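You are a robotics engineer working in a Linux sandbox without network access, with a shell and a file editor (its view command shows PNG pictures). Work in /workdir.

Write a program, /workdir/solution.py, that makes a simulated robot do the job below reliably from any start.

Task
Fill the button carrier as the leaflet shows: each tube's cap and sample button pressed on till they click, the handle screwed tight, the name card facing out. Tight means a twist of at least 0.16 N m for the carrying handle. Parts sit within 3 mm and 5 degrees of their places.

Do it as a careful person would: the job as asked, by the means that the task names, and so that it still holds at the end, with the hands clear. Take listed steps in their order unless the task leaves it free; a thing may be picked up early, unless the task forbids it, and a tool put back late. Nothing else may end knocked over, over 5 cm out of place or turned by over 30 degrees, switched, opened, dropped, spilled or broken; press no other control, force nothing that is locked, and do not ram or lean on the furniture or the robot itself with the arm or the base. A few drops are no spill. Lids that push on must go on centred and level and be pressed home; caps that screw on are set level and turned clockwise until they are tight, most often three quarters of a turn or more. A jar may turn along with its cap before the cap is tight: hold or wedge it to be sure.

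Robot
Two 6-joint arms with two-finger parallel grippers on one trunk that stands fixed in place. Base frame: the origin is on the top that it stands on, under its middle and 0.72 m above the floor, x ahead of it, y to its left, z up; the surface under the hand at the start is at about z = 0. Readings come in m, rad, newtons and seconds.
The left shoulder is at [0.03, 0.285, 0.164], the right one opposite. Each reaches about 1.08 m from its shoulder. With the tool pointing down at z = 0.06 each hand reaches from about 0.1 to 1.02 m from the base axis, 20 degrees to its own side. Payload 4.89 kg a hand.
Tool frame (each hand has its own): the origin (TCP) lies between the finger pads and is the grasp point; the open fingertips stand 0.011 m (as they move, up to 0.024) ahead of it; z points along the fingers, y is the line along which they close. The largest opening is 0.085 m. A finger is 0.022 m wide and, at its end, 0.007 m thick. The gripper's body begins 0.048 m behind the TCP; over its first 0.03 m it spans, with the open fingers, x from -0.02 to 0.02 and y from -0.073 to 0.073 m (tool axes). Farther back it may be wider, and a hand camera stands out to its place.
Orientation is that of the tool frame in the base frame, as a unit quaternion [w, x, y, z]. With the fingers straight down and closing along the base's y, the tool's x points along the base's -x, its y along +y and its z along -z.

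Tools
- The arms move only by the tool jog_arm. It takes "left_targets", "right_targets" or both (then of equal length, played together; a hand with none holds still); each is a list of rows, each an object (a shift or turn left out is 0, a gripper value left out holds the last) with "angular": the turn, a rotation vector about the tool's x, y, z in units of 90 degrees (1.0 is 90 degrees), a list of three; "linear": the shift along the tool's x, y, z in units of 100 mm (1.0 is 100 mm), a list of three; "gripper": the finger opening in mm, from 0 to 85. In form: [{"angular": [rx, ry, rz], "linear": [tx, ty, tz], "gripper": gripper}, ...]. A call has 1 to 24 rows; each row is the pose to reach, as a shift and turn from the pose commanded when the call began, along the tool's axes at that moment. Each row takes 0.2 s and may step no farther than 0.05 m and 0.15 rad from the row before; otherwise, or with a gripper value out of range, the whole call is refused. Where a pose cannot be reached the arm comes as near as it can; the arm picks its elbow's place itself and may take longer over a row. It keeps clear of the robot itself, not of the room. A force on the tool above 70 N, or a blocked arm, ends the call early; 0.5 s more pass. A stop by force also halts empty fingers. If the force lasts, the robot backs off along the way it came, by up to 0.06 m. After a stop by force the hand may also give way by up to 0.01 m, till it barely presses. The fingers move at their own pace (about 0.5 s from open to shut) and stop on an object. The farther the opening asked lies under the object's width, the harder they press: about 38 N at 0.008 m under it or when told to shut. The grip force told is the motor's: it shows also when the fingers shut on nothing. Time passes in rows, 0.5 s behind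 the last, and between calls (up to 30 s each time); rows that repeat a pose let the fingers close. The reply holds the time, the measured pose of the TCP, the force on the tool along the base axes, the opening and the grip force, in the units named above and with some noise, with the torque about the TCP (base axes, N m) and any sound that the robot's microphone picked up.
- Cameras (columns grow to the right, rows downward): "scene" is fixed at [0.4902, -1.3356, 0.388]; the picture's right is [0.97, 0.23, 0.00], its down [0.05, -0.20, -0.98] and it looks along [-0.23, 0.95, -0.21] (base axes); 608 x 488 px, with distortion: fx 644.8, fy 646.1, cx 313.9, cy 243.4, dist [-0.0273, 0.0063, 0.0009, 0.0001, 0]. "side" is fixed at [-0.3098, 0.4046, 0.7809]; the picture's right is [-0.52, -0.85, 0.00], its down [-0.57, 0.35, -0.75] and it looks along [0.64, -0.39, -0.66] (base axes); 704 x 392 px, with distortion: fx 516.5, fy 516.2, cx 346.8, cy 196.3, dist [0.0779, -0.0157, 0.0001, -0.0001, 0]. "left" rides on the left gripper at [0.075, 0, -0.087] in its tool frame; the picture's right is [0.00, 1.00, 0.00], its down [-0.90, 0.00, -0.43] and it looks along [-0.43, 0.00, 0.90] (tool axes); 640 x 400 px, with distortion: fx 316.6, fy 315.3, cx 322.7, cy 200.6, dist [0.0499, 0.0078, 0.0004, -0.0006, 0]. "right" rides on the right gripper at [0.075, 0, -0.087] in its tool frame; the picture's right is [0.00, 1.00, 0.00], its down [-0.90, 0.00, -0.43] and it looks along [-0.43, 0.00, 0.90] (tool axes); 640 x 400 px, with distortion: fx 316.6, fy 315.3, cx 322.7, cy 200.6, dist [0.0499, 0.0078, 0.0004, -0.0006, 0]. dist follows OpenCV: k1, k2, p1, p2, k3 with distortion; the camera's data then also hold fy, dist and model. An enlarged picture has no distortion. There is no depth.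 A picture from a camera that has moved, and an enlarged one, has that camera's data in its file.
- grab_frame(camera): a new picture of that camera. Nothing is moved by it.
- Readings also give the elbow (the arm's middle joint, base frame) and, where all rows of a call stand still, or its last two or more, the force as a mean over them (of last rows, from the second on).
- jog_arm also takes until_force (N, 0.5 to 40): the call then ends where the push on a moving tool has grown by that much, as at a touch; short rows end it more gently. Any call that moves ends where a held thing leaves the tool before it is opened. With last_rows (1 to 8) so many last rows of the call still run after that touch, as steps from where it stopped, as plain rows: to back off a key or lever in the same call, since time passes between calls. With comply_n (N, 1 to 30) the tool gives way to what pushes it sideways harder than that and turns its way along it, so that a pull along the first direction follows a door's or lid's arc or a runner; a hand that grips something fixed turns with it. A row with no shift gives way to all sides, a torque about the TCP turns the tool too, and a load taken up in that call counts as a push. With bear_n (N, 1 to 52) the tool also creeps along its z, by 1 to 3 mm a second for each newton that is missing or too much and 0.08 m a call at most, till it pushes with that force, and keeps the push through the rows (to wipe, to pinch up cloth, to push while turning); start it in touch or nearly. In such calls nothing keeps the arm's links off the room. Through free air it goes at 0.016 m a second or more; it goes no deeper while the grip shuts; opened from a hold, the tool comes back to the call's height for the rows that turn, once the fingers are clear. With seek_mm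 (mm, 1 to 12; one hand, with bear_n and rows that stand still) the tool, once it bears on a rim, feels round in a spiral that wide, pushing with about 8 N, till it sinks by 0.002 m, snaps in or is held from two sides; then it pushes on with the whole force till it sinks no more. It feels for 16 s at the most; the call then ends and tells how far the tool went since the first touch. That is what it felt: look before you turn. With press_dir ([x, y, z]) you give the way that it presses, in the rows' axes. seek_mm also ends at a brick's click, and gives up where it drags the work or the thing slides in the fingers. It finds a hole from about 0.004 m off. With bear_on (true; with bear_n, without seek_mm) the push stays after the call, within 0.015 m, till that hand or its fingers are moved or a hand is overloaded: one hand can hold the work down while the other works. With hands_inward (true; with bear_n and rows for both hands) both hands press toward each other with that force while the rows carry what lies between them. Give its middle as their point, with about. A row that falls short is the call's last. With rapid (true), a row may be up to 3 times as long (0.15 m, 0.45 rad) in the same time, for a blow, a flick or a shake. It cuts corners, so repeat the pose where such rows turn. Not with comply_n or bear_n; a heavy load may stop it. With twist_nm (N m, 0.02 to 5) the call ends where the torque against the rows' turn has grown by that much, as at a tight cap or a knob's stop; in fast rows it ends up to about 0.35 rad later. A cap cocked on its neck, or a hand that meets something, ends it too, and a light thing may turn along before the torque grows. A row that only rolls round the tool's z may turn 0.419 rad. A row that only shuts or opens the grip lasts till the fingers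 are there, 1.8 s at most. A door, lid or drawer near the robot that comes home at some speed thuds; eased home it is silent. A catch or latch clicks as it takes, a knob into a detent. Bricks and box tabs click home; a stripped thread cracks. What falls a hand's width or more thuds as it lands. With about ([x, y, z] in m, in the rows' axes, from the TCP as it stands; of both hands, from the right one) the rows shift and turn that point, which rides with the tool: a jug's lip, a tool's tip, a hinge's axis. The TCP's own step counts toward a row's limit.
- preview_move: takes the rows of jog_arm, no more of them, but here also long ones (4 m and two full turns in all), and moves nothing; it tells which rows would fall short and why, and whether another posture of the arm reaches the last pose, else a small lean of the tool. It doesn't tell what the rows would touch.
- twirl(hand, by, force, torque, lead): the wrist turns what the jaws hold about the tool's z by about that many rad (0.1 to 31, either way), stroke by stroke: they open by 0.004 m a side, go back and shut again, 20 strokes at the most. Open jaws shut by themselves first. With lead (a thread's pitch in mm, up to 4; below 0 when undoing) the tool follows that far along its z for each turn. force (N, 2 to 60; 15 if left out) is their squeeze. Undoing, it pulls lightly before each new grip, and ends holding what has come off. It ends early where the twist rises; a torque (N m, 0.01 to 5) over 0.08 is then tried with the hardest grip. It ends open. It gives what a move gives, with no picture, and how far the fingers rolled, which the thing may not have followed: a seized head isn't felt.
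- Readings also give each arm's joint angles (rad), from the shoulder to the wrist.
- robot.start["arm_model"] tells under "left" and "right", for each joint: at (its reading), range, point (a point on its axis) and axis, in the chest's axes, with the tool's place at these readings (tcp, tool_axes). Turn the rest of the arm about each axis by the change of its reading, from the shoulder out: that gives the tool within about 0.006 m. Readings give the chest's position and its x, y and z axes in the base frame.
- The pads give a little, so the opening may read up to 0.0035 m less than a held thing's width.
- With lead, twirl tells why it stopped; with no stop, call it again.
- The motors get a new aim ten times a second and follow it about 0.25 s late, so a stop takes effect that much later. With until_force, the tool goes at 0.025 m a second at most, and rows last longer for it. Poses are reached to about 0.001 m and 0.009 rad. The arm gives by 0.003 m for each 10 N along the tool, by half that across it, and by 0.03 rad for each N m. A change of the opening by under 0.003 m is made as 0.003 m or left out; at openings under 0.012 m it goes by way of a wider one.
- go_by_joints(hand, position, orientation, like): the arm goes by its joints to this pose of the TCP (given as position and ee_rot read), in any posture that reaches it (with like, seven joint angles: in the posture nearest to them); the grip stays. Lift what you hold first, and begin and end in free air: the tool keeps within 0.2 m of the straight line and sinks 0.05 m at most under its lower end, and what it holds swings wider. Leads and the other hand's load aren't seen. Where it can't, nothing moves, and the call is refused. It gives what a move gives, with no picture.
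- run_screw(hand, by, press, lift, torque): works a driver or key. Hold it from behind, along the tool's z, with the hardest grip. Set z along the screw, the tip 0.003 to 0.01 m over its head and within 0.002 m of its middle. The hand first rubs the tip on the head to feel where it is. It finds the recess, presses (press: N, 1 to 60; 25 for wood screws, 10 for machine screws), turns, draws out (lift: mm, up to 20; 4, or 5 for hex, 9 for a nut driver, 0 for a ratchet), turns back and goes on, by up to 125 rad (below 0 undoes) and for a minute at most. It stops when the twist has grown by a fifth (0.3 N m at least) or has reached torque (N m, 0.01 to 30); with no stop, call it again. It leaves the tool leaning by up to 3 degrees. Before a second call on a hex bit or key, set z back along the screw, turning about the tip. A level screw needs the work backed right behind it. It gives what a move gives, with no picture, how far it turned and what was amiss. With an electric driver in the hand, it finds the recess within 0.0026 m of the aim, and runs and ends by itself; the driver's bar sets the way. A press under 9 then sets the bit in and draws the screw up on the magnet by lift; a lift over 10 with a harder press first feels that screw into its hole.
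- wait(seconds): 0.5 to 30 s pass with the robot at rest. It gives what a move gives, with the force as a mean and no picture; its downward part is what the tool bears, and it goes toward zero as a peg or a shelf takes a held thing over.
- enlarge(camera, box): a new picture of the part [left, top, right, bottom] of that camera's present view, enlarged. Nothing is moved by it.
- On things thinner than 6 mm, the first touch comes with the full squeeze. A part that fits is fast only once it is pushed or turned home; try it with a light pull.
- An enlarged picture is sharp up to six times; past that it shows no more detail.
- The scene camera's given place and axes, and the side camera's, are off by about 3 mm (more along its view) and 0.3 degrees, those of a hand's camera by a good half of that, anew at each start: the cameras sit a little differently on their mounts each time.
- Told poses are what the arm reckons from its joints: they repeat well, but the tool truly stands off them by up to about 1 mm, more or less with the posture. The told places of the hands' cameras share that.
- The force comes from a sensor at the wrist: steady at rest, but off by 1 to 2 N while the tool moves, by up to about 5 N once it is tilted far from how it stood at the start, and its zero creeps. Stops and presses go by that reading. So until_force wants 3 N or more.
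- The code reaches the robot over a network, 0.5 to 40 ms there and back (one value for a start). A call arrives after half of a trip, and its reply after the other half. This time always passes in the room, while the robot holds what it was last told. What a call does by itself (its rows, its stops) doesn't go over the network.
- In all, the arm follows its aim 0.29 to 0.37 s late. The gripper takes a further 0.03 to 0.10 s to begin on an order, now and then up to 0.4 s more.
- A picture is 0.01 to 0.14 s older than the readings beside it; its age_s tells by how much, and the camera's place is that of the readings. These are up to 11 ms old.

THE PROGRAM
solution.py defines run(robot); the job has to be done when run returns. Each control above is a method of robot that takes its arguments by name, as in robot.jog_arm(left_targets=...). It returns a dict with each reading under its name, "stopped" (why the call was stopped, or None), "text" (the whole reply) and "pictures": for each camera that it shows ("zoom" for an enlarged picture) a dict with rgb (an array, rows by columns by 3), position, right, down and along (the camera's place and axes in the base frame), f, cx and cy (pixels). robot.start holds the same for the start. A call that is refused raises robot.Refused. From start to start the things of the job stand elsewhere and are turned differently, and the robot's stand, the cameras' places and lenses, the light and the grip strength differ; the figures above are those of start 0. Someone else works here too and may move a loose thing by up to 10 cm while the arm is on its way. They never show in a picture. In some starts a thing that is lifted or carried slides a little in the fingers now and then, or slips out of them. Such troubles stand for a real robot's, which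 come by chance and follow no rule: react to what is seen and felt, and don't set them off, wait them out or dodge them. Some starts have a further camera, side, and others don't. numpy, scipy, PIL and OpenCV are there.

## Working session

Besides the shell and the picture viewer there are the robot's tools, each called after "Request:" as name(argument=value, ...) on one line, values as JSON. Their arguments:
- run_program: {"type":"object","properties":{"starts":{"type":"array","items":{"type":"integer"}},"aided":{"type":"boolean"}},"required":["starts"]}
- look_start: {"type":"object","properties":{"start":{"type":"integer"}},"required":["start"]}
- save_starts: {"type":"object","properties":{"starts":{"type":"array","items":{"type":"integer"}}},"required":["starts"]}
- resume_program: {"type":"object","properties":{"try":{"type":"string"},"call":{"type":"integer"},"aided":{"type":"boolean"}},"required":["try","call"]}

Start 0 reads:
time: 0.0
left_position: [0.5325, 0.1758, 0.2583]
left_ee_rot: [0.001, 0.001, 1.0, -0.001]
left_ft_force: [0.0, 0.0, 0.0]
left_torque: [0.0, 0.0, 0.0]
left_grip_width: 0.0851
left_finger_force: 0.1
left_joint angles: [0.222, 0.075, 0.0, 1.721, 1.798, 1.569, 0.22]
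left_elbow: [0.0903, 0.406, 0.588]
right_position: [0.5163, -0.2203, 0.2878]
right_ee_rot: [-0.001, 0.001, 1.0, 0.0]
right_ft_force: [0.0, 0.0, 0.0]
right_torque: [0.0, 0.0, 0.0]
right_grip_width: 0.0851
right_finger_force: 0.1
right_joint angles: [0.14, -0.017, 0.0, 1.74, 1.721, 1.571, 0.141]
right_elbow: [0.051, -0.4139, 0.5889]
chest position: [-0.0001, -0.0, 0.1639]
chest axes: [[1.0, -0.0004, 0.0], [0.0004, 1.0, 0.0], [0.0, 0.0, 1.0]]
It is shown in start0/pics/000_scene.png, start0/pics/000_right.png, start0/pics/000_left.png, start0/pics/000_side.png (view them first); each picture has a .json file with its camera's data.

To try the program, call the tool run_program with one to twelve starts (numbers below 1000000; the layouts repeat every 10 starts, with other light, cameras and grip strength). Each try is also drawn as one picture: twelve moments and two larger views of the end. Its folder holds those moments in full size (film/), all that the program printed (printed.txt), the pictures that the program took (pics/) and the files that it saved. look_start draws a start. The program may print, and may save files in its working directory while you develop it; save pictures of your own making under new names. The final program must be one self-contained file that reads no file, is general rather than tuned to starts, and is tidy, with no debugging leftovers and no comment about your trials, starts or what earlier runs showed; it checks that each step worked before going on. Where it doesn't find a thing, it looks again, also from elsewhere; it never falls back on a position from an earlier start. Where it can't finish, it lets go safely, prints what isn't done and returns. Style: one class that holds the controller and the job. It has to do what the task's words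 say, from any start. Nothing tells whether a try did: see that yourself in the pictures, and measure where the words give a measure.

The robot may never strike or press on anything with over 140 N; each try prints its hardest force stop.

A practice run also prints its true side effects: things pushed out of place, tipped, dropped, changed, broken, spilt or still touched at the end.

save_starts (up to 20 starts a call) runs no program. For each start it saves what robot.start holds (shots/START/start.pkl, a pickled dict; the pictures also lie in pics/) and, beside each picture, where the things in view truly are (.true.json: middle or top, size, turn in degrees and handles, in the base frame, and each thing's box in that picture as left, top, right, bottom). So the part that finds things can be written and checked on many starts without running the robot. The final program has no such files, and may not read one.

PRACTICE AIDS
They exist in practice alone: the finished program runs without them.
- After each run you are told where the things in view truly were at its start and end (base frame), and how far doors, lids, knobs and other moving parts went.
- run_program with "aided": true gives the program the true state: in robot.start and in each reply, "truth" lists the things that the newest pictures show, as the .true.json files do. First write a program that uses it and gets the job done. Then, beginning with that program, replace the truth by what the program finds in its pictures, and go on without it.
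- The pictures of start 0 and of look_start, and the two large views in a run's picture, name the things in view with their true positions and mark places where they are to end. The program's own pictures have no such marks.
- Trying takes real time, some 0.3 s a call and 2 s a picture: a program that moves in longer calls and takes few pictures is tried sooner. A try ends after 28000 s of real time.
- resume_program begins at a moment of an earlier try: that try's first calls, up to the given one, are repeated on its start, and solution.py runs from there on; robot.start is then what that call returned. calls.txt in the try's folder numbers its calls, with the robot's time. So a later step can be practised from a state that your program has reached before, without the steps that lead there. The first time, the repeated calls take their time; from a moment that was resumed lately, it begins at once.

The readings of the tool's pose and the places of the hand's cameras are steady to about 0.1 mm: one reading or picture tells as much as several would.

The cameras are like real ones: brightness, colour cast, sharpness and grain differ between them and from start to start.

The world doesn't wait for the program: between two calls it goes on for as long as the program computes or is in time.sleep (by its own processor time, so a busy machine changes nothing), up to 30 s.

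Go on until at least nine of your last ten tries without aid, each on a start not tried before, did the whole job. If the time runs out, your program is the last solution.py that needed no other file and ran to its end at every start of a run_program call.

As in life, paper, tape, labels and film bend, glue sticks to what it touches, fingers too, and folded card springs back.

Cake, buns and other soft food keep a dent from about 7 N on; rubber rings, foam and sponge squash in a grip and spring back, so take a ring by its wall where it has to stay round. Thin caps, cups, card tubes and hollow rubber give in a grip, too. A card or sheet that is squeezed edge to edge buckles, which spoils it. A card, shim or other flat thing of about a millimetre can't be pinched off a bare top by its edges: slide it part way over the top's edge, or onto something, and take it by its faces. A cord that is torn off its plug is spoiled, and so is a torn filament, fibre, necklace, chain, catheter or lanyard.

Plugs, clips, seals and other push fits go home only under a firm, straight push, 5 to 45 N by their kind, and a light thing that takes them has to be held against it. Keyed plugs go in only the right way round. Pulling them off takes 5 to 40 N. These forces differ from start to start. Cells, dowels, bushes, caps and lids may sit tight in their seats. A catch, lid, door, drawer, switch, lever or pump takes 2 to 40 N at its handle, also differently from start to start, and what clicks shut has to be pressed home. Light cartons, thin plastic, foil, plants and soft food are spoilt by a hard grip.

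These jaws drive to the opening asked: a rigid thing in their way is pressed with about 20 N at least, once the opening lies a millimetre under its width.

```bash
cd /workdir; ls -laR . | head -50; cat start0/pics/*.json | head -150; python3 -V; nproc; free -g
```

```text
.:
total 16
drwxr-xr-x  4 agent agent 4096 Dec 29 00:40 .
drwxr-xr-x 22 root  root  4096 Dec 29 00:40 ..
drwxr-xr-x  2 agent agent 4096 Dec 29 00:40 pics
drwxr-xr-x  3 agent agent 4096 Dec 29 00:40 start0

./pics:
total 8
drwxr-xr-x 2 agent agent 4096 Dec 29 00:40 .
drwxr-xr-x 4 agent agent 4096 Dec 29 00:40 ..

./start0:
total 12
drwxr-xr-x 3 agent agent 4096 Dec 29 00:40 .
drwxr-xr-x 4 agent agent 4096 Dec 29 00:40 ..
drwxr-xr-x 2 agent agent 4096 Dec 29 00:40 pics

./start0/pics:
total 1504
drwxr-xr-x 2 agent agent   4096 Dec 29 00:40 .
drwxr-xr-x 3 agent agent   4096 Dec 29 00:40 ..
-rw-r--r-- 1 agent agent    273 Jan  1  1970 000_left.json
-rw-r--r-- 1 agent agent 331635 Jan  1  1970 000_left.png
-rw-r--r-- 1 agent agent    275 Jan  1  1970 000_right.json
-rw-r--r-- 1 agent agent 324156 Jan  1  1970 000_right.png
-rw-r--r-- 1 agent agent    275 Jan  1  1970 000_scene.json
-rw-r--r-- 1 agent agent 428174 Jan  1  1970 000_scene.png
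-rw-r--r-- 1 agent agent    279 Jan  1  1970 000_side.json
-rw-r--r-- 1 agent agent 422574 Jan  1  1970 000_side.png
{"position": [0.4572, 0.1766, 0.3447], "right": [0.0017, 1.0, -0.0011], "down": [0.9018, -0.001, 0.4321], "along": [0.4321, -0.0018, -0.9018], "f": 316.6, "cx": 322.7, "cy": 200.6, "fy": 315.3, "dist": [0.0499, 0.0078, 0.0004, -0.0006, 0], "model": "radial", "age_s": 0.05}{"position": [0.4405, -0.2204, 0.3743], "right": [0.0011, 1.0, 0.0004], "down": [0.9027, -0.0012, 0.4303], "along": [0.4303, -0.0001, -0.9027], "f": 316.6, "cx": 322.7, "cy": 200.6, "fy": 315.3, "dist": [0.0499, 0.0078, 0.0004, -0.0006, 0], "model": "radial", "age_s": 0.044}{"position": [0.4902, -1.3356, 0.388], "right": [0.9724, 0.2335, 0.0], "down": [0.0491, -0.2044, -0.9777], "along": [-0.2283, 0.9506, -0.2102], "f": 644.8, "cx": 313.9, "cy": 243.4, "fy": 646.1, "dist": [-0.0273, 0.0063, 0.0009, 0.0001, 0], "model": "radial", "age_s": 0.029}{"position": [-0.3098, 0.4046, 0.7809], "right": [-0.5239, -0.8518, 0.0], "down": [-0.5664, 0.3483, -0.7469], "along": [0.6362, -0.3913, -0.6649], "f": 516.5, "cx": 346.8, "cy": 196.3, "fy": 516.2, "dist": [0.0779, -0.0157, 0.0001, -0.0001, 0], "model": "radial", "age_s": 0.019}Python 3.13.15
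2
               total        used        free      shared  buff/cache   available
Mem:               3           0           3           0           0           3
Swap:              0           0           0
```

View /workdir/start0/pics/000_scene.png

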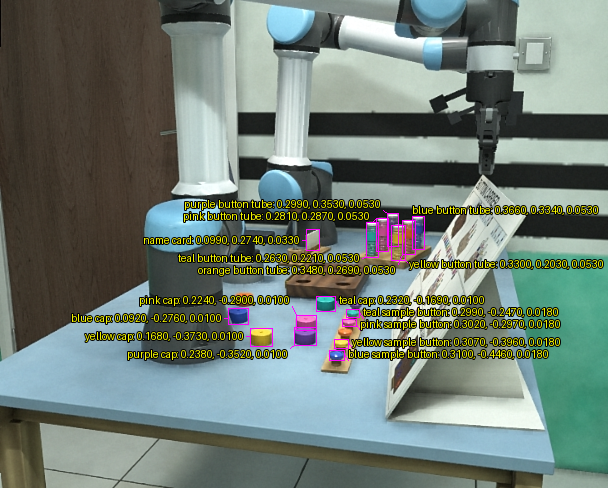

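View /workdir/start0/pics/000_right.png

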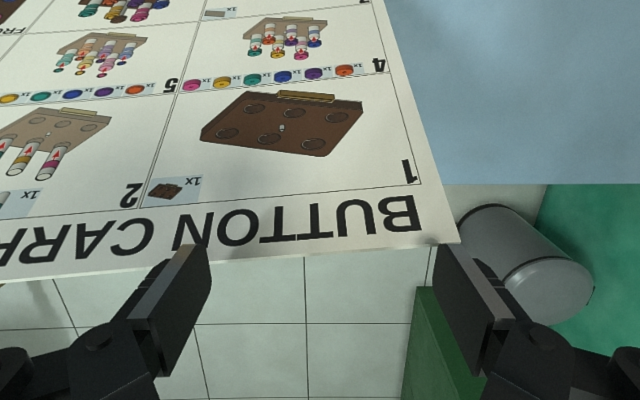

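View /workdir/start0/pics/000_left.png

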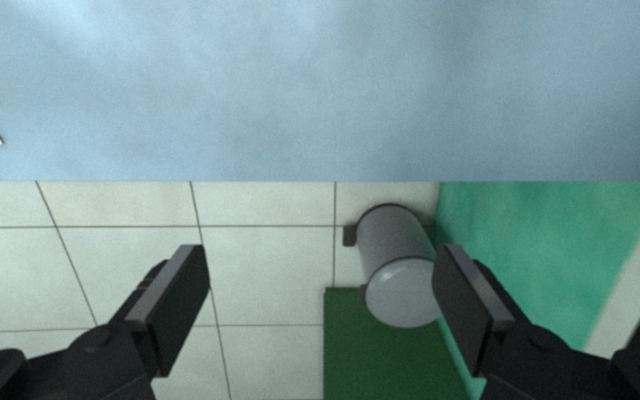

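View /workdir/start0/pics/000_side.png

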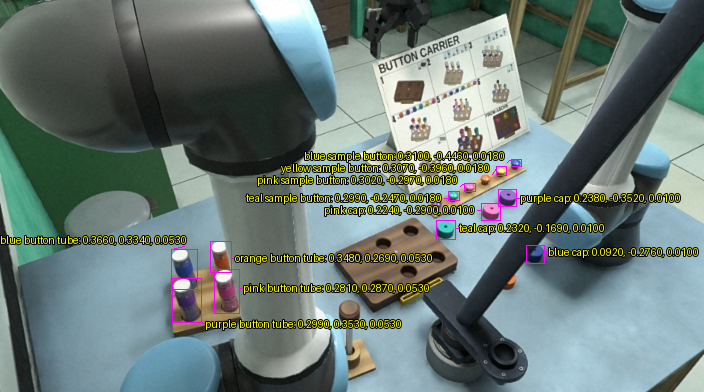

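Request:
save_starts(starts=[0,1,2,3,4,5,6,7,8,9,10,11,12,13,14,15,16,17,18,19])

```text
shots/0: start.pkl, pics/000_scene.true.json, pics/000_right.true.json, pics/000_left.true.json, pics/000_side.true.json
shots/1: start.pkl, pics/000_scene.true.json, pics/000_right.true.json, pics/000_left.true.json, pics/000_side.true.json
shots/2: start.pkl, pics/000_scene.true.json, pics/000_right.true.json, pics/000_left.true.json, pics/000_side.true.json
shots/3: start.pkl, pics/000_scene.true.json, pics/000_right.true.json, pics/000_left.true.json, pics/000_side.true.json
shots/4: start.pkl, pics/000_scene.true.json, pics/000_right.true.json, pics/000_left.true.json, pics/000_side.true.json
shots/5: start.pkl, pics/000_scene.true.json, pics/000_right.true.json, pics/000_left.true.json, pics/000_side.true.json
shots/6: start.pkl, pics/000_scene.true.json, pics/000_right.true.json, pics/000_left.true.json, pics/000_side.true.json
shots/7: start.pkl, pics/000_scene.true.json, pics/000_right.true.json, pics/000_left.true.json, pics/000_side.true.json
shots/8: start.pkl, pics/000_scene.true.json, pics/000_right.true.json, pics/000_left.true.json, pics/000_side.true.json
shots/9: start.pkl, pics/000_scene.true.json, pics/000_right.true.json, pics/000_left.true.json, pics/000_side.true.json
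shots/10: start.pkl, pics/000_scene.true.json, pics/000_right.true.json, pics/000_left.true.json, pics/000_side.true.json
shots/11: start.pkl, pics/000_scene.true.json, pics/000_right.true.json, pics/000_left.true.json, pics/000_side.true.json
shots/12: start.pkl, pics/000_scene.true.json, pics/000_right.true.json, pics/000_left.true.json, pics/000_side.true.json
shots/13: start.pkl, pics/000_scene.true.json, pics/000_right.true.json, pics/000_left.true.json, pics/000_side.true.json
shots/14: start.pkl, pics/000_scene.true.json, pics/000_right.true.json, pics/000_left.true.json, pics/000_side.true.json
shots/15: start.pkl, pics/000_scene.true.json, pics/000_right.true.json, pics/000_left.true.json, pics/000_side.true.json
start 16: the simulator could not run this start; take another
shots/17: start.pkl, pics/000_scene.true.json, pics/000_right.true.json, pics/000_left.true.json, pics/000_side.true.json
shots/18: start.pkl, pics/000_scene.true.json, pics/000_right.true.json, pics/000_left.true.json, pics/000_side.true.json
shots/19: start.pkl, pics/000_scene.true.json, pics/000_right.true.json, pics/000_left.true.json, pics/000_side.true.json
```

```bash
cd /workdir; ls shots/0 shots/0/pics; cat shots/0/pics/000_scene.true.json; echo; cat shots/0/pics/000_side.true.json; echo; cat shots/0/pics/000_right.true.json; python3 -c "
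import pickle
d=pickle.load(open('shots/0/start.pkl','rb'))
for k,v in d.items():
    if k=='pictures':
        for c,p in v.items(): print(c,{a:(b if a!='rgb' else b.shape) for a,b in p.items()})
    else: print(k,repr(v))
"
```

```text
shots/0:
pics
start.pkl

shots/0/pics:
000_left.json
000_left.png
000_left.true.json
000_right.json
000_right.png
000_right.true.json
000_scene.json
000_scene.png
000_scene.true.json
000_side.json
000_side.png
000_side.true.json
{"time_s": 0.0, "things": [{"name": "pink button tube", "centre": [0.281, 0.287, 0.053], "size": [0.029, 0.029, 0.095], "yaw": -105.0, "tilt": 0, "foot_top_z": [0.005, 0.1], "box": [376, 218, 388, 251]}, {"name": "yellow button tube", "centre": [0.33, 0.203, 0.053], "size": [0.029, 0.029, 0.095], "yaw": -105.0, "tilt": 0, "foot_top_z": [0.005, 0.1], "box": [391, 225, 405, 260]}, {"name": "teal button tube", "centre": [0.263, 0.221, 0.053], "size": [0.029, 0.029, 0.095], "yaw": -105.0, "tilt": 0, "foot_top_z": [0.005, 0.1], "box": [366, 222, 378, 257]}, {"name": "blue button tube", "centre": [0.366, 0.334, 0.053], "size": [0.029, 0.029, 0.095], "yaw": -105.0, "tilt": 0, "foot_top_z": [0.005, 0.1], "box": [412, 216, 424, 249]}, {"name": "purple button tube", "centre": [0.299, 0.353, 0.053], "size": [0.029, 0.029, 0.095], "yaw": -105.0, "tilt": 0, "foot_top_z": [0.005, 0.1], "box": [387, 213, 398, 246]}, {"name": "orange button tube", "centre": [0.348, 0.269, 0.053], "size": [0.029, 0.029, 0.095], "yaw": -105.0, "tilt": 0, "foot_top_z": [0.005, 0.1], "box": [402, 220, 415, 254]}, {"name": "name card", "centre": [0.099, 0.274, 0.033], "size": [0.084, 0.002, 0.05], "yaw": -98.0, "tilt": 0, "foot_top_z": [0.008, 0.058], "box": [306, 229, 319, 250]}, {"name": "pink cap", "centre": [0.224, -0.29, 0.01], "size": [0.037,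 0.037, 0.019], "yaw": 165.0, "tilt": 0, "foot_top_z": [0.0, 0.019], "box": [296, 315, 316, 330]}, {"name": "pink sample button", "centre": [0.302, -0.297, 0.018], "size": [0.023, 0.023, 0.013], "yaw": -177.0, "tilt": 0, "foot_top_z": [0.011, 0.024], "box": [342, 319, 356, 326]}, {"name": "yellow cap", "centre": [0.168, -0.373, 0.01], "size": [0.037, 0.037, 0.019], "yaw": -160.0, "tilt": 0, "foot_top_z": [0.0, 0.019], "box": [250, 328, 272, 346]}, {"name": "yellow sample button", "centre": [0.307, -0.396, 0.018], "size": [0.023, 0.023, 0.013], "yaw": -177.0, "tilt": 0, "foot_top_z": [0.011, 0.024], "box": [334, 339, 348, 348]}, {"name": "teal cap", "centre": [0.232, -0.169, 0.01], "size": [0.037, 0.037, 0.019], "yaw": -173.0, "tilt": 0, "foot_top_z": [0.0, 0.019], "box": [316, 296, 335, 311]}, {"name": "teal sample button", "centre": [0.299, -0.247, 0.018], "size": [0.023, 0.023, 0.013], "yaw": -177.0, "tilt": 0, "foot_top_z": [0.011, 0.024], "box": [346, 309, 359, 317]}, {"name": "blue cap", "centre": [0.092, -0.276, 0.01], "size": [0.037, 0.037, 0.019], "yaw": 170.0, "tilt": 0, "foot_top_z": [0.0, 0.019], "box": [228, 308, 248, 324]}, {"name": "blue sample button", "centre": [0.31, -0.446, 0.018], "size": [0.023, 0.023, 0.013], "yaw": -177.0, "tilt": 0, "foot_top_z": [0.011, 0.024], "box": [329, 350, 344, 360]}, {"name": "purple cap", "centre": [0.238, -0.352, 0.01], "size": [0.037, 0.037, 0.019], "yaw": -180.0, "tilt": 0, "foot_top_z": [0.0, 0.019], "box": [294, 327, 316, 345]}]}
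{"time_s": 0.0, "things": [{"name": "pink button tube", "centre": [0.281, 0.287, 0.053], "size": [0.029, 0.029, 0.095], "yaw": -105.0, "tilt": 0, "foot_top_z": [0.005, 0.1], "box": [214, 269, 239, 313]}, {"name": "yellow button tube", "centre": [0.33, 0.203, 0.053], "size": [0.029, 0.029, 0.095], "yaw": -105.0, "tilt": 0, "foot_top_z": [0.005, 0.1]}, {"name": "teal button tube", "centre": [0.263, 0.221, 0.053], "size": [0.029, 0.029, 0.095], "yaw": -105.0, "tilt": 0, "foot_top_z": [0.005, 0.1]}, {"name": "blue button tube", "centre": [0.366, 0.334, 0.053], "size": [0.029, 0.029, 0.095], "yaw": -105.0, "tilt": 0, "foot_top_z": [0.005, 0.1], "box": [171, 249, 197, 289]}, {"name": "purple button tube", "centre": [0.299, 0.353, 0.053], "size": [0.029, 0.029, 0.095], "yaw": -105.0, "tilt": 0, "foot_top_z": [0.005, 0.1], "box": [172, 278, 201, 322]}, {"name": "orange button tube", "centre": [0.348, 0.269, 0.053], "size": [0.029, 0.029, 0.095], "yaw": -105.0, "tilt": 0, "foot_top_z": [0.005, 0.1], "box": [210, 241, 231, 272]}, {"name": "name card", "centre": [0.099, 0.274, 0.033], "size": [0.084, 0.002, 0.05], "yaw": -98.0, "tilt": 0, "foot_top_z": [0.008, 0.058]}, {"name": "pink cap", "centre": [0.224, -0.29, 0.01], "size": [0.037, 0.037, 0.019], "yaw": 165.0, "tilt": 0, "foot_top_z": [0.0, 0.019], "box": [481, 203, 500, 220]}, {"name": "pink sample button", "centre": [0.302, -0.297, 0.018], "size": [0.023, 0.023, 0.013], "yaw": -177.0, "tilt": 0, "foot_top_z": [0.011, 0.024], "box": [464, 183, 475, 191]}, {"name": "yellow cap", "centre": [0.168, -0.373, 0.01], "size": [0.037, 0.037, 0.019], "yaw": -160.0, "tilt": 0, "foot_top_z": [0.0, 0.019]}, {"name": "yellow sample button", "centre": [0.307, -0.396, 0.018], "size": [0.023, 0.023, 0.013], "yaw": -177.0, "tilt": 0, "foot_top_z":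 [0.011, 0.024], "box": [496, 166, 506, 175]}, {"name": "teal cap", "centre": [0.232, -0.169, 0.01], "size": [0.037, 0.037, 0.019], "yaw": -173.0, "tilt": 0, "foot_top_z": [0.0, 0.019], "box": [436, 220, 455, 239]}, {"name": "teal sample button", "centre": [0.299, -0.247, 0.018], "size": [0.023, 0.023, 0.013], "yaw": -177.0, "tilt": 0, "foot_top_z": [0.011, 0.024], "box": [448, 191, 459, 200]}, {"name": "blue cap", "centre": [0.092, -0.276, 0.01], "size": [0.037, 0.037, 0.019], "yaw": 170.0, "tilt": 0, "foot_top_z": [0.0, 0.019], "box": [526, 245, 544, 263]}, {"name": "blue sample button", "centre": [0.31, -0.446, 0.018], "size": [0.023, 0.023, 0.013], "yaw": -177.0, "tilt": 0, "foot_top_z": [0.011, 0.024], "box": [511, 159, 521, 166]}, {"name": "purple cap", "centre": [0.238, -0.352, 0.01], "size": [0.037, 0.037, 0.019], "yaw": -180.0, "tilt": 0, "foot_top_z": [0.0, 0.019], "box": [498, 189, 516, 206]}]}
{"time_s": 0.0, "things": [{"name": "pink button tube", "centre": [0.281, 0.287, 0.053], "size": [0.029, 0.029, 0.095], "yaw": -105.0, "tilt": 0, "foot_top_z": [0.005, 0.1]}, {"name": "yellow button tube", "centre": [0.33, 0.203, 0.053], "size": [0.029, 0.029, 0.095], "yaw": -105.0, "tilt": 0, "foot_top_z": [0.005, 0.1]}, {"name": "teal button tube", "centre": [0.263, 0.221, 0.053], "size": [0.029, 0.029, 0.095], "yaw": -105.0, "tilt": 0, "foot_top_z": [0.005, 0.1]}, {"name": "blue button tube", "centre": [0.366, 0.334, 0.053], "size": [0.029, 0.029, 0.095], "yaw": -105.0, "tilt": 0, "foot_top_z": [0.005, 0.1]}, {"name": "purple button tube", "centre": [0.299, 0.353, 0.053], "size": [0.029, 0.029, 0.095], "yaw": -105.0, "tilt": 0, "foot_top_z": [0.005, 0.1]}, {"name": "orange button tube", "centre": [0.348, 0.269, 0.053], "size": [0.029, 0.029, 0.095], "yaw": -105.0, "tilt":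 0, "foot_top_z": [0.005, 0.1]}, {"name": "name card", "centre": [0.099, 0.274, 0.033], "size": [0.084, 0.002, 0.05], "yaw": -98.0, "tilt": 0, "foot_top_z": [0.008, 0.058]}, {"name": "pink cap", "centre": [0.224, -0.29, 0.01], "size": [0.037, 0.037, 0.019], "yaw": 165.0, "tilt": 0, "foot_top_z": [0.0, 0.019]}, {"name": "pink sample button", "centre": [0.302, -0.297, 0.018], "size": [0.023, 0.023, 0.013], "yaw": -177.0, "tilt": 0, "foot_top_z": [0.011, 0.024]}, {"name": "yellow cap", "centre": [0.168, -0.373, 0.01], "size": [0.037, 0.037, 0.019], "yaw": -160.0, "tilt": 0, "foot_top_z": [0.0, 0.019]}, {"name": "yellow sample button", "centre": [0.307, -0.396, 0.018], "size": [0.023, 0.023, 0.013], "yaw": -177.0, "tilt": 0, "foot_top_z": [0.011, 0.024]}, {"name": "teal cap", "centre": [0.232, -0.169, 0.01], "size": [0.037, 0.037, 0.019], "yaw": -173.0, "tilt": 0, "foot_top_z": [0.0, 0.019]}, {"name": "teal sample button", "centre": [0.299, -0.247, 0.018], "size": [0.023, 0.023, 0.013], "yaw": -177.0, "tilt": 0, "foot_top_z": [0.011, 0.024]}, {"name": "blue cap", "centre": [0.092, -0.276, 0.01], "size": [0.037, 0.037, 0.019], "yaw": 170.0, "tilt": 0, "foot_top_z": [0.0, 0.019]}, {"name": "blue sample button", "centre": [0.31, -0.446, 0.018], "size": [0.023, 0.023, 0.013], "yaw": -177.0, "tilt": 0, "foot_top_z": [0.011, 0.024]}, {"name": "purple cap", "centre": [0.238, -0.352, 0.01], "size": [0.037, 0.037, 0.019], "yaw": -180.0, "tilt": 0, "foot_top_z": [0.0, 0.019]}]}stopped None
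text 'time: 0.0\nleft_position: [0.5325, 0.1758, 0.2583]\nleft_ee_rot: [0.001, 0.001, 1.0, -0.001]\nleft_ft_force: [0.0, 0.0, 0.0]\nleft_torque: [0.0, 0.0, 0.0]\nleft_grip_width: 0.0851\nleft_finger_force: 0.1\nleft_joint angles: [0.222, 0.075, 0.0, 1.721, 1.798, 1.569, 0.22]\nleft_elbow: [0.0903, 0.406, 0.588]\nright_position: [0.5163, -0.2203, 0.2878]\nright_ee_rot: [-0.001, 0.001, 1.0, 0.0]\nright_ft_force: [0.0, 0.0, 0.0]\nright_torque: [0.0, 0.0, 0.0]\nright_grip_width: 0.0851\nright_finger_force: 0.1\nright_joint angles: [0.14, -0.017, 0.0, 1.74, 1.721, 1.571, 0.141]\nright_elbow: [0.051, -0.4139, 0.5889]\nchest position: [-0.0001, -0.0, 0.1639]\nchest axes: [[1.0, -0.0004, 0.0], [0.0004, 1.0, 0.0], [0.0, 0.0, 1.0]]'
time 0.0
left_position [0.5325, 0.1758, 0.2583]
left_ee_rot [0.001, 0.001, 1.0, -0.001]
left_ft_force [0.0, 0.0, 0.0]
left_torque [0.0, 0.0, 0.0]
left_grip_width 0.0851
left_finger_force 0.1
left_joint angles [0.222, 0.075, 0.0, 1.721, 1.798, 1.569, 0.22]
left_elbow [0.0903, 0.406, 0.588]
right_position [0.5163, -0.2203, 0.2878]
right_ee_rot [-0.001, 0.001, 1.0, 0.0]
right_ft_force [0.0, 0.0, 0.0]
right_torque [0.0, 0.0, 0.0]
right_grip_width 0.0851
right_finger_force 0.1
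right_joint angles [0.14, -0.017, 0.0, 1.74, 1.721, 1.571, 0.141]
right_elbow [0.051, -0.4139, 0.5889]
chest position [-0.0001, -0.0, 0.1639]
chest axes [[1.0, -0.0004, 0.0], [0.0004, 1.0, 0.0], [0.0, 0.0, 1.0]]
scene {'position': array([ 0.4902, -1.3356,  0.388 ]), 'right': array([0.9724, 0.2335, 0.    ]), 'down': array([ 0.0491, -0.2044, -0.9777]), 'along': array([-0.2283,  0.9506, -0.2102]), 'f': 644.8, 'cx': 313.9, 'cy': 243.4, 'fy': 646.1, 'dist': array([-0.0273,  0.0063,  0.0009,  0.0001,  0.    ]), 'model': 'radial', 'age_s': 0.029, 'rgb': (488, 608, 3)}
right {'position': array([ 0.4405, -0.2204,  0.3743]), 'right': array([1.1e-03, 1.0e+00, 4.0e-04]), 'down': array([ 0.9027, -0.0012,  0.4303]), 'along': array([ 4.303e-01, -1.000e-04, -9.027e-01]), 'f': 316.6, 'cx': 322.7, 'cy': 200.6, 'fy': 315.3, 'dist': array([ 0.0499,  0.0078,  0.0004, -0.0006,  0.    ]), 'model': 'radial', 'age_s': 0.044, 'rgb': (400, 640, 3)}
left {'position': array([0.4572, 0.1766, 0.3447]), 'right': array([ 0.0017,  1.    , -0.0011]), 'down': array([ 0.9018, -0.001 ,  0.4321]), 'along': array([ 0.4321, -0.0018, -0.9018]), 'f': 316.6, 'cx': 322.7, 'cy': 200.6, 'fy': 315.3, 'dist': array([ 0.0499,  0.0078,  0.0004, -0.0006,  0.    ]), 'model': 'radial', 'age_s': 0.05, 'rgb': (400, 640, 3)}
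side {'position': array([-0.3098,  0.4046,  0.7809]), 'right': array([-0.5239, -0.8518,  0.    ]), 'down': array([-0.5664,  0.3483, -0.7469]), 'along': array([ 0.6362, -0.3913, -0.6649]), 'f': 516.5, 'cx': 346.8, 'cy': 196.3, 'fy': 516.2, 'dist': array([ 0.0779, -0.0157,  0.0001, -0.0001,  0.    ]), 'model': 'radial', 'age_s': 0.019, 'rgb': (392, 704, 3)}
arm_model {'left': {'at': [0.22148, 0.07575, 0.0, 1.72037, 1.79751, 1.56992, 0.21991], 'range': [[-2.96706, 2.96706], [-1.65806, 1.95477], [0.0, 0.0], [0.03491, 2.86234], [-1.15192, 4.76475], [-2.96706, 2.96706], [-3.05433, 3.05433]], 'point': [[0.06, 0.42, 0.0], [0.0297, 0.2854, 0.0], [0.0297, 0.2854, 0.0], [0.0898, 0.4061, 0.4238], [0.4626, 0.3222, 0.3363], [0.4347, 0.1983, 0.3363], [0.5323, 0.1762, 0.2364]], 'axis': [[0.0, 0.0, -1.0], [0.2197, 0.9756, 0.0], [0.0, 0.0, 0.0], [0.2197, 0.9756, 0.0], [-0.2197, -0.9756, 0.0], [0.9756, -0.2197, 0.0014], [-0.0011, 0.0011, 1.0]], 'slides': [False, False, False, False, False, False, False], 'tcp': [0.5325, 0.176, 0.0943], 'tool_axes': [[-1.0, 0.0016, -0.0011], [0.0016, 1.0, -0.0011], [0.0011, -0.0011, -1.0]]}, 'right': {'at': [0.14032, -0.0178, 0.0, 1.74009, 1.72159, 1.57045, 0.14137], 'range': [[-2.96706, 2.96706], [-1.65806, 1.95477], [0.0, 0.0], [0.03491, 2.86234], [-1.15192, 4.76475], [-2.96706, 2.96706], [-3.05433, 3.05433]], 'point': [[0.06, -0.42, 0.0], [0.0407, -0.2834, 0.0], [0.0407, -0.2834, 0.0], [0.0516, -0.4141, 0.425], [0.4353, -0.3599, 0.3658], [0.4175, -0.2342, 0.3658], [0.5164, -0.2202, 0.2657]], 'axis': [[0.0, 0.0, 1.0], [-0.1398, 0.9902, 0.0], [0.0, 0.0, 0.0], [-0.1398, 0.9902, 0.0], [0.1398, -0.9902, 0.0], [-0.9902, -0.1398, 0.0009], [-0.0009, 0.0001, -1.0]], 'slides': [False, False, False, False, False, False, False], 'tcp': [0.5163, -0.2202, 0.1236], 'tool_axes':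 [[-1.0, 0.0011, 0.0009], [0.0011, 1.0, 0.0001], [-0.0009, 0.0001, -1.0]]}}
```

```bash
cd /workdir; mkdir -p v; python3 -c "
from PIL import Image
import glob,os
for cam,sz in (('scene',(608,488)),('side',(704,488))):
  for k,rng in enumerate((range(0,6),range(6,12))):
    W=Image.new('RGB',(sz[0]*3,sz[1]*2))
    for i,s in enumerate(rng):
        f=f'shots/{s}/pics/000_{cam}.png'
        if os.path.exists(f):
            im=Image.open(f); print(s,cam,im.size)
            W.paste(im,((i%3)*sz[0],(i//3)*sz[1]))
    W.save(f'v/{cam}{k}.png')
"; ls shots/*/pics/*side.png
```

```text
0 scene (608, 488)
1 scene (608, 488)
2 scene (608, 488)
3 scene (608, 488)
4 scene (608, 488)
5 scene (608, 488)
6 scene (608, 488)
7 scene (608, 488)
8 scene (608, 488)
9 scene (608, 488)
10 scene (608, 488)
11 scene (608, 488)
0 side (704, 392)
1 side (704, 392)
2 side (704, 392)
3 side (704, 392)
4 side (704, 392)
5 side (704, 392)
6 side (704, 392)
7 side (704, 392)
8 side (704, 392)
9 side (704, 392)
10 side (704, 392)
11 side (704, 392)
shots/0/pics/000_side.png
shots/1/pics/000_side.png
shots/10/pics/000_side.png
shots/11/pics/000_side.png
shots/12/pics/000_side.png
shots/13/pics/000_side.png
shots/14/pics/000_side.png
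shots/15/pics/000_side.png
shots/17/pics/000_side.png
shots/18/pics/000_side.png
shots/19/pics/000_side.png
shots/2/pics/000_side.png
shots/3/pics/000_side.png
shots/4/pics/000_side.png
shots/5/pics/000_side.png
shots/6/pics/000_side.png
shots/7/pics/000_side.png
shots/8/pics/000_side.png
shots/9/pics/000_side.png
```

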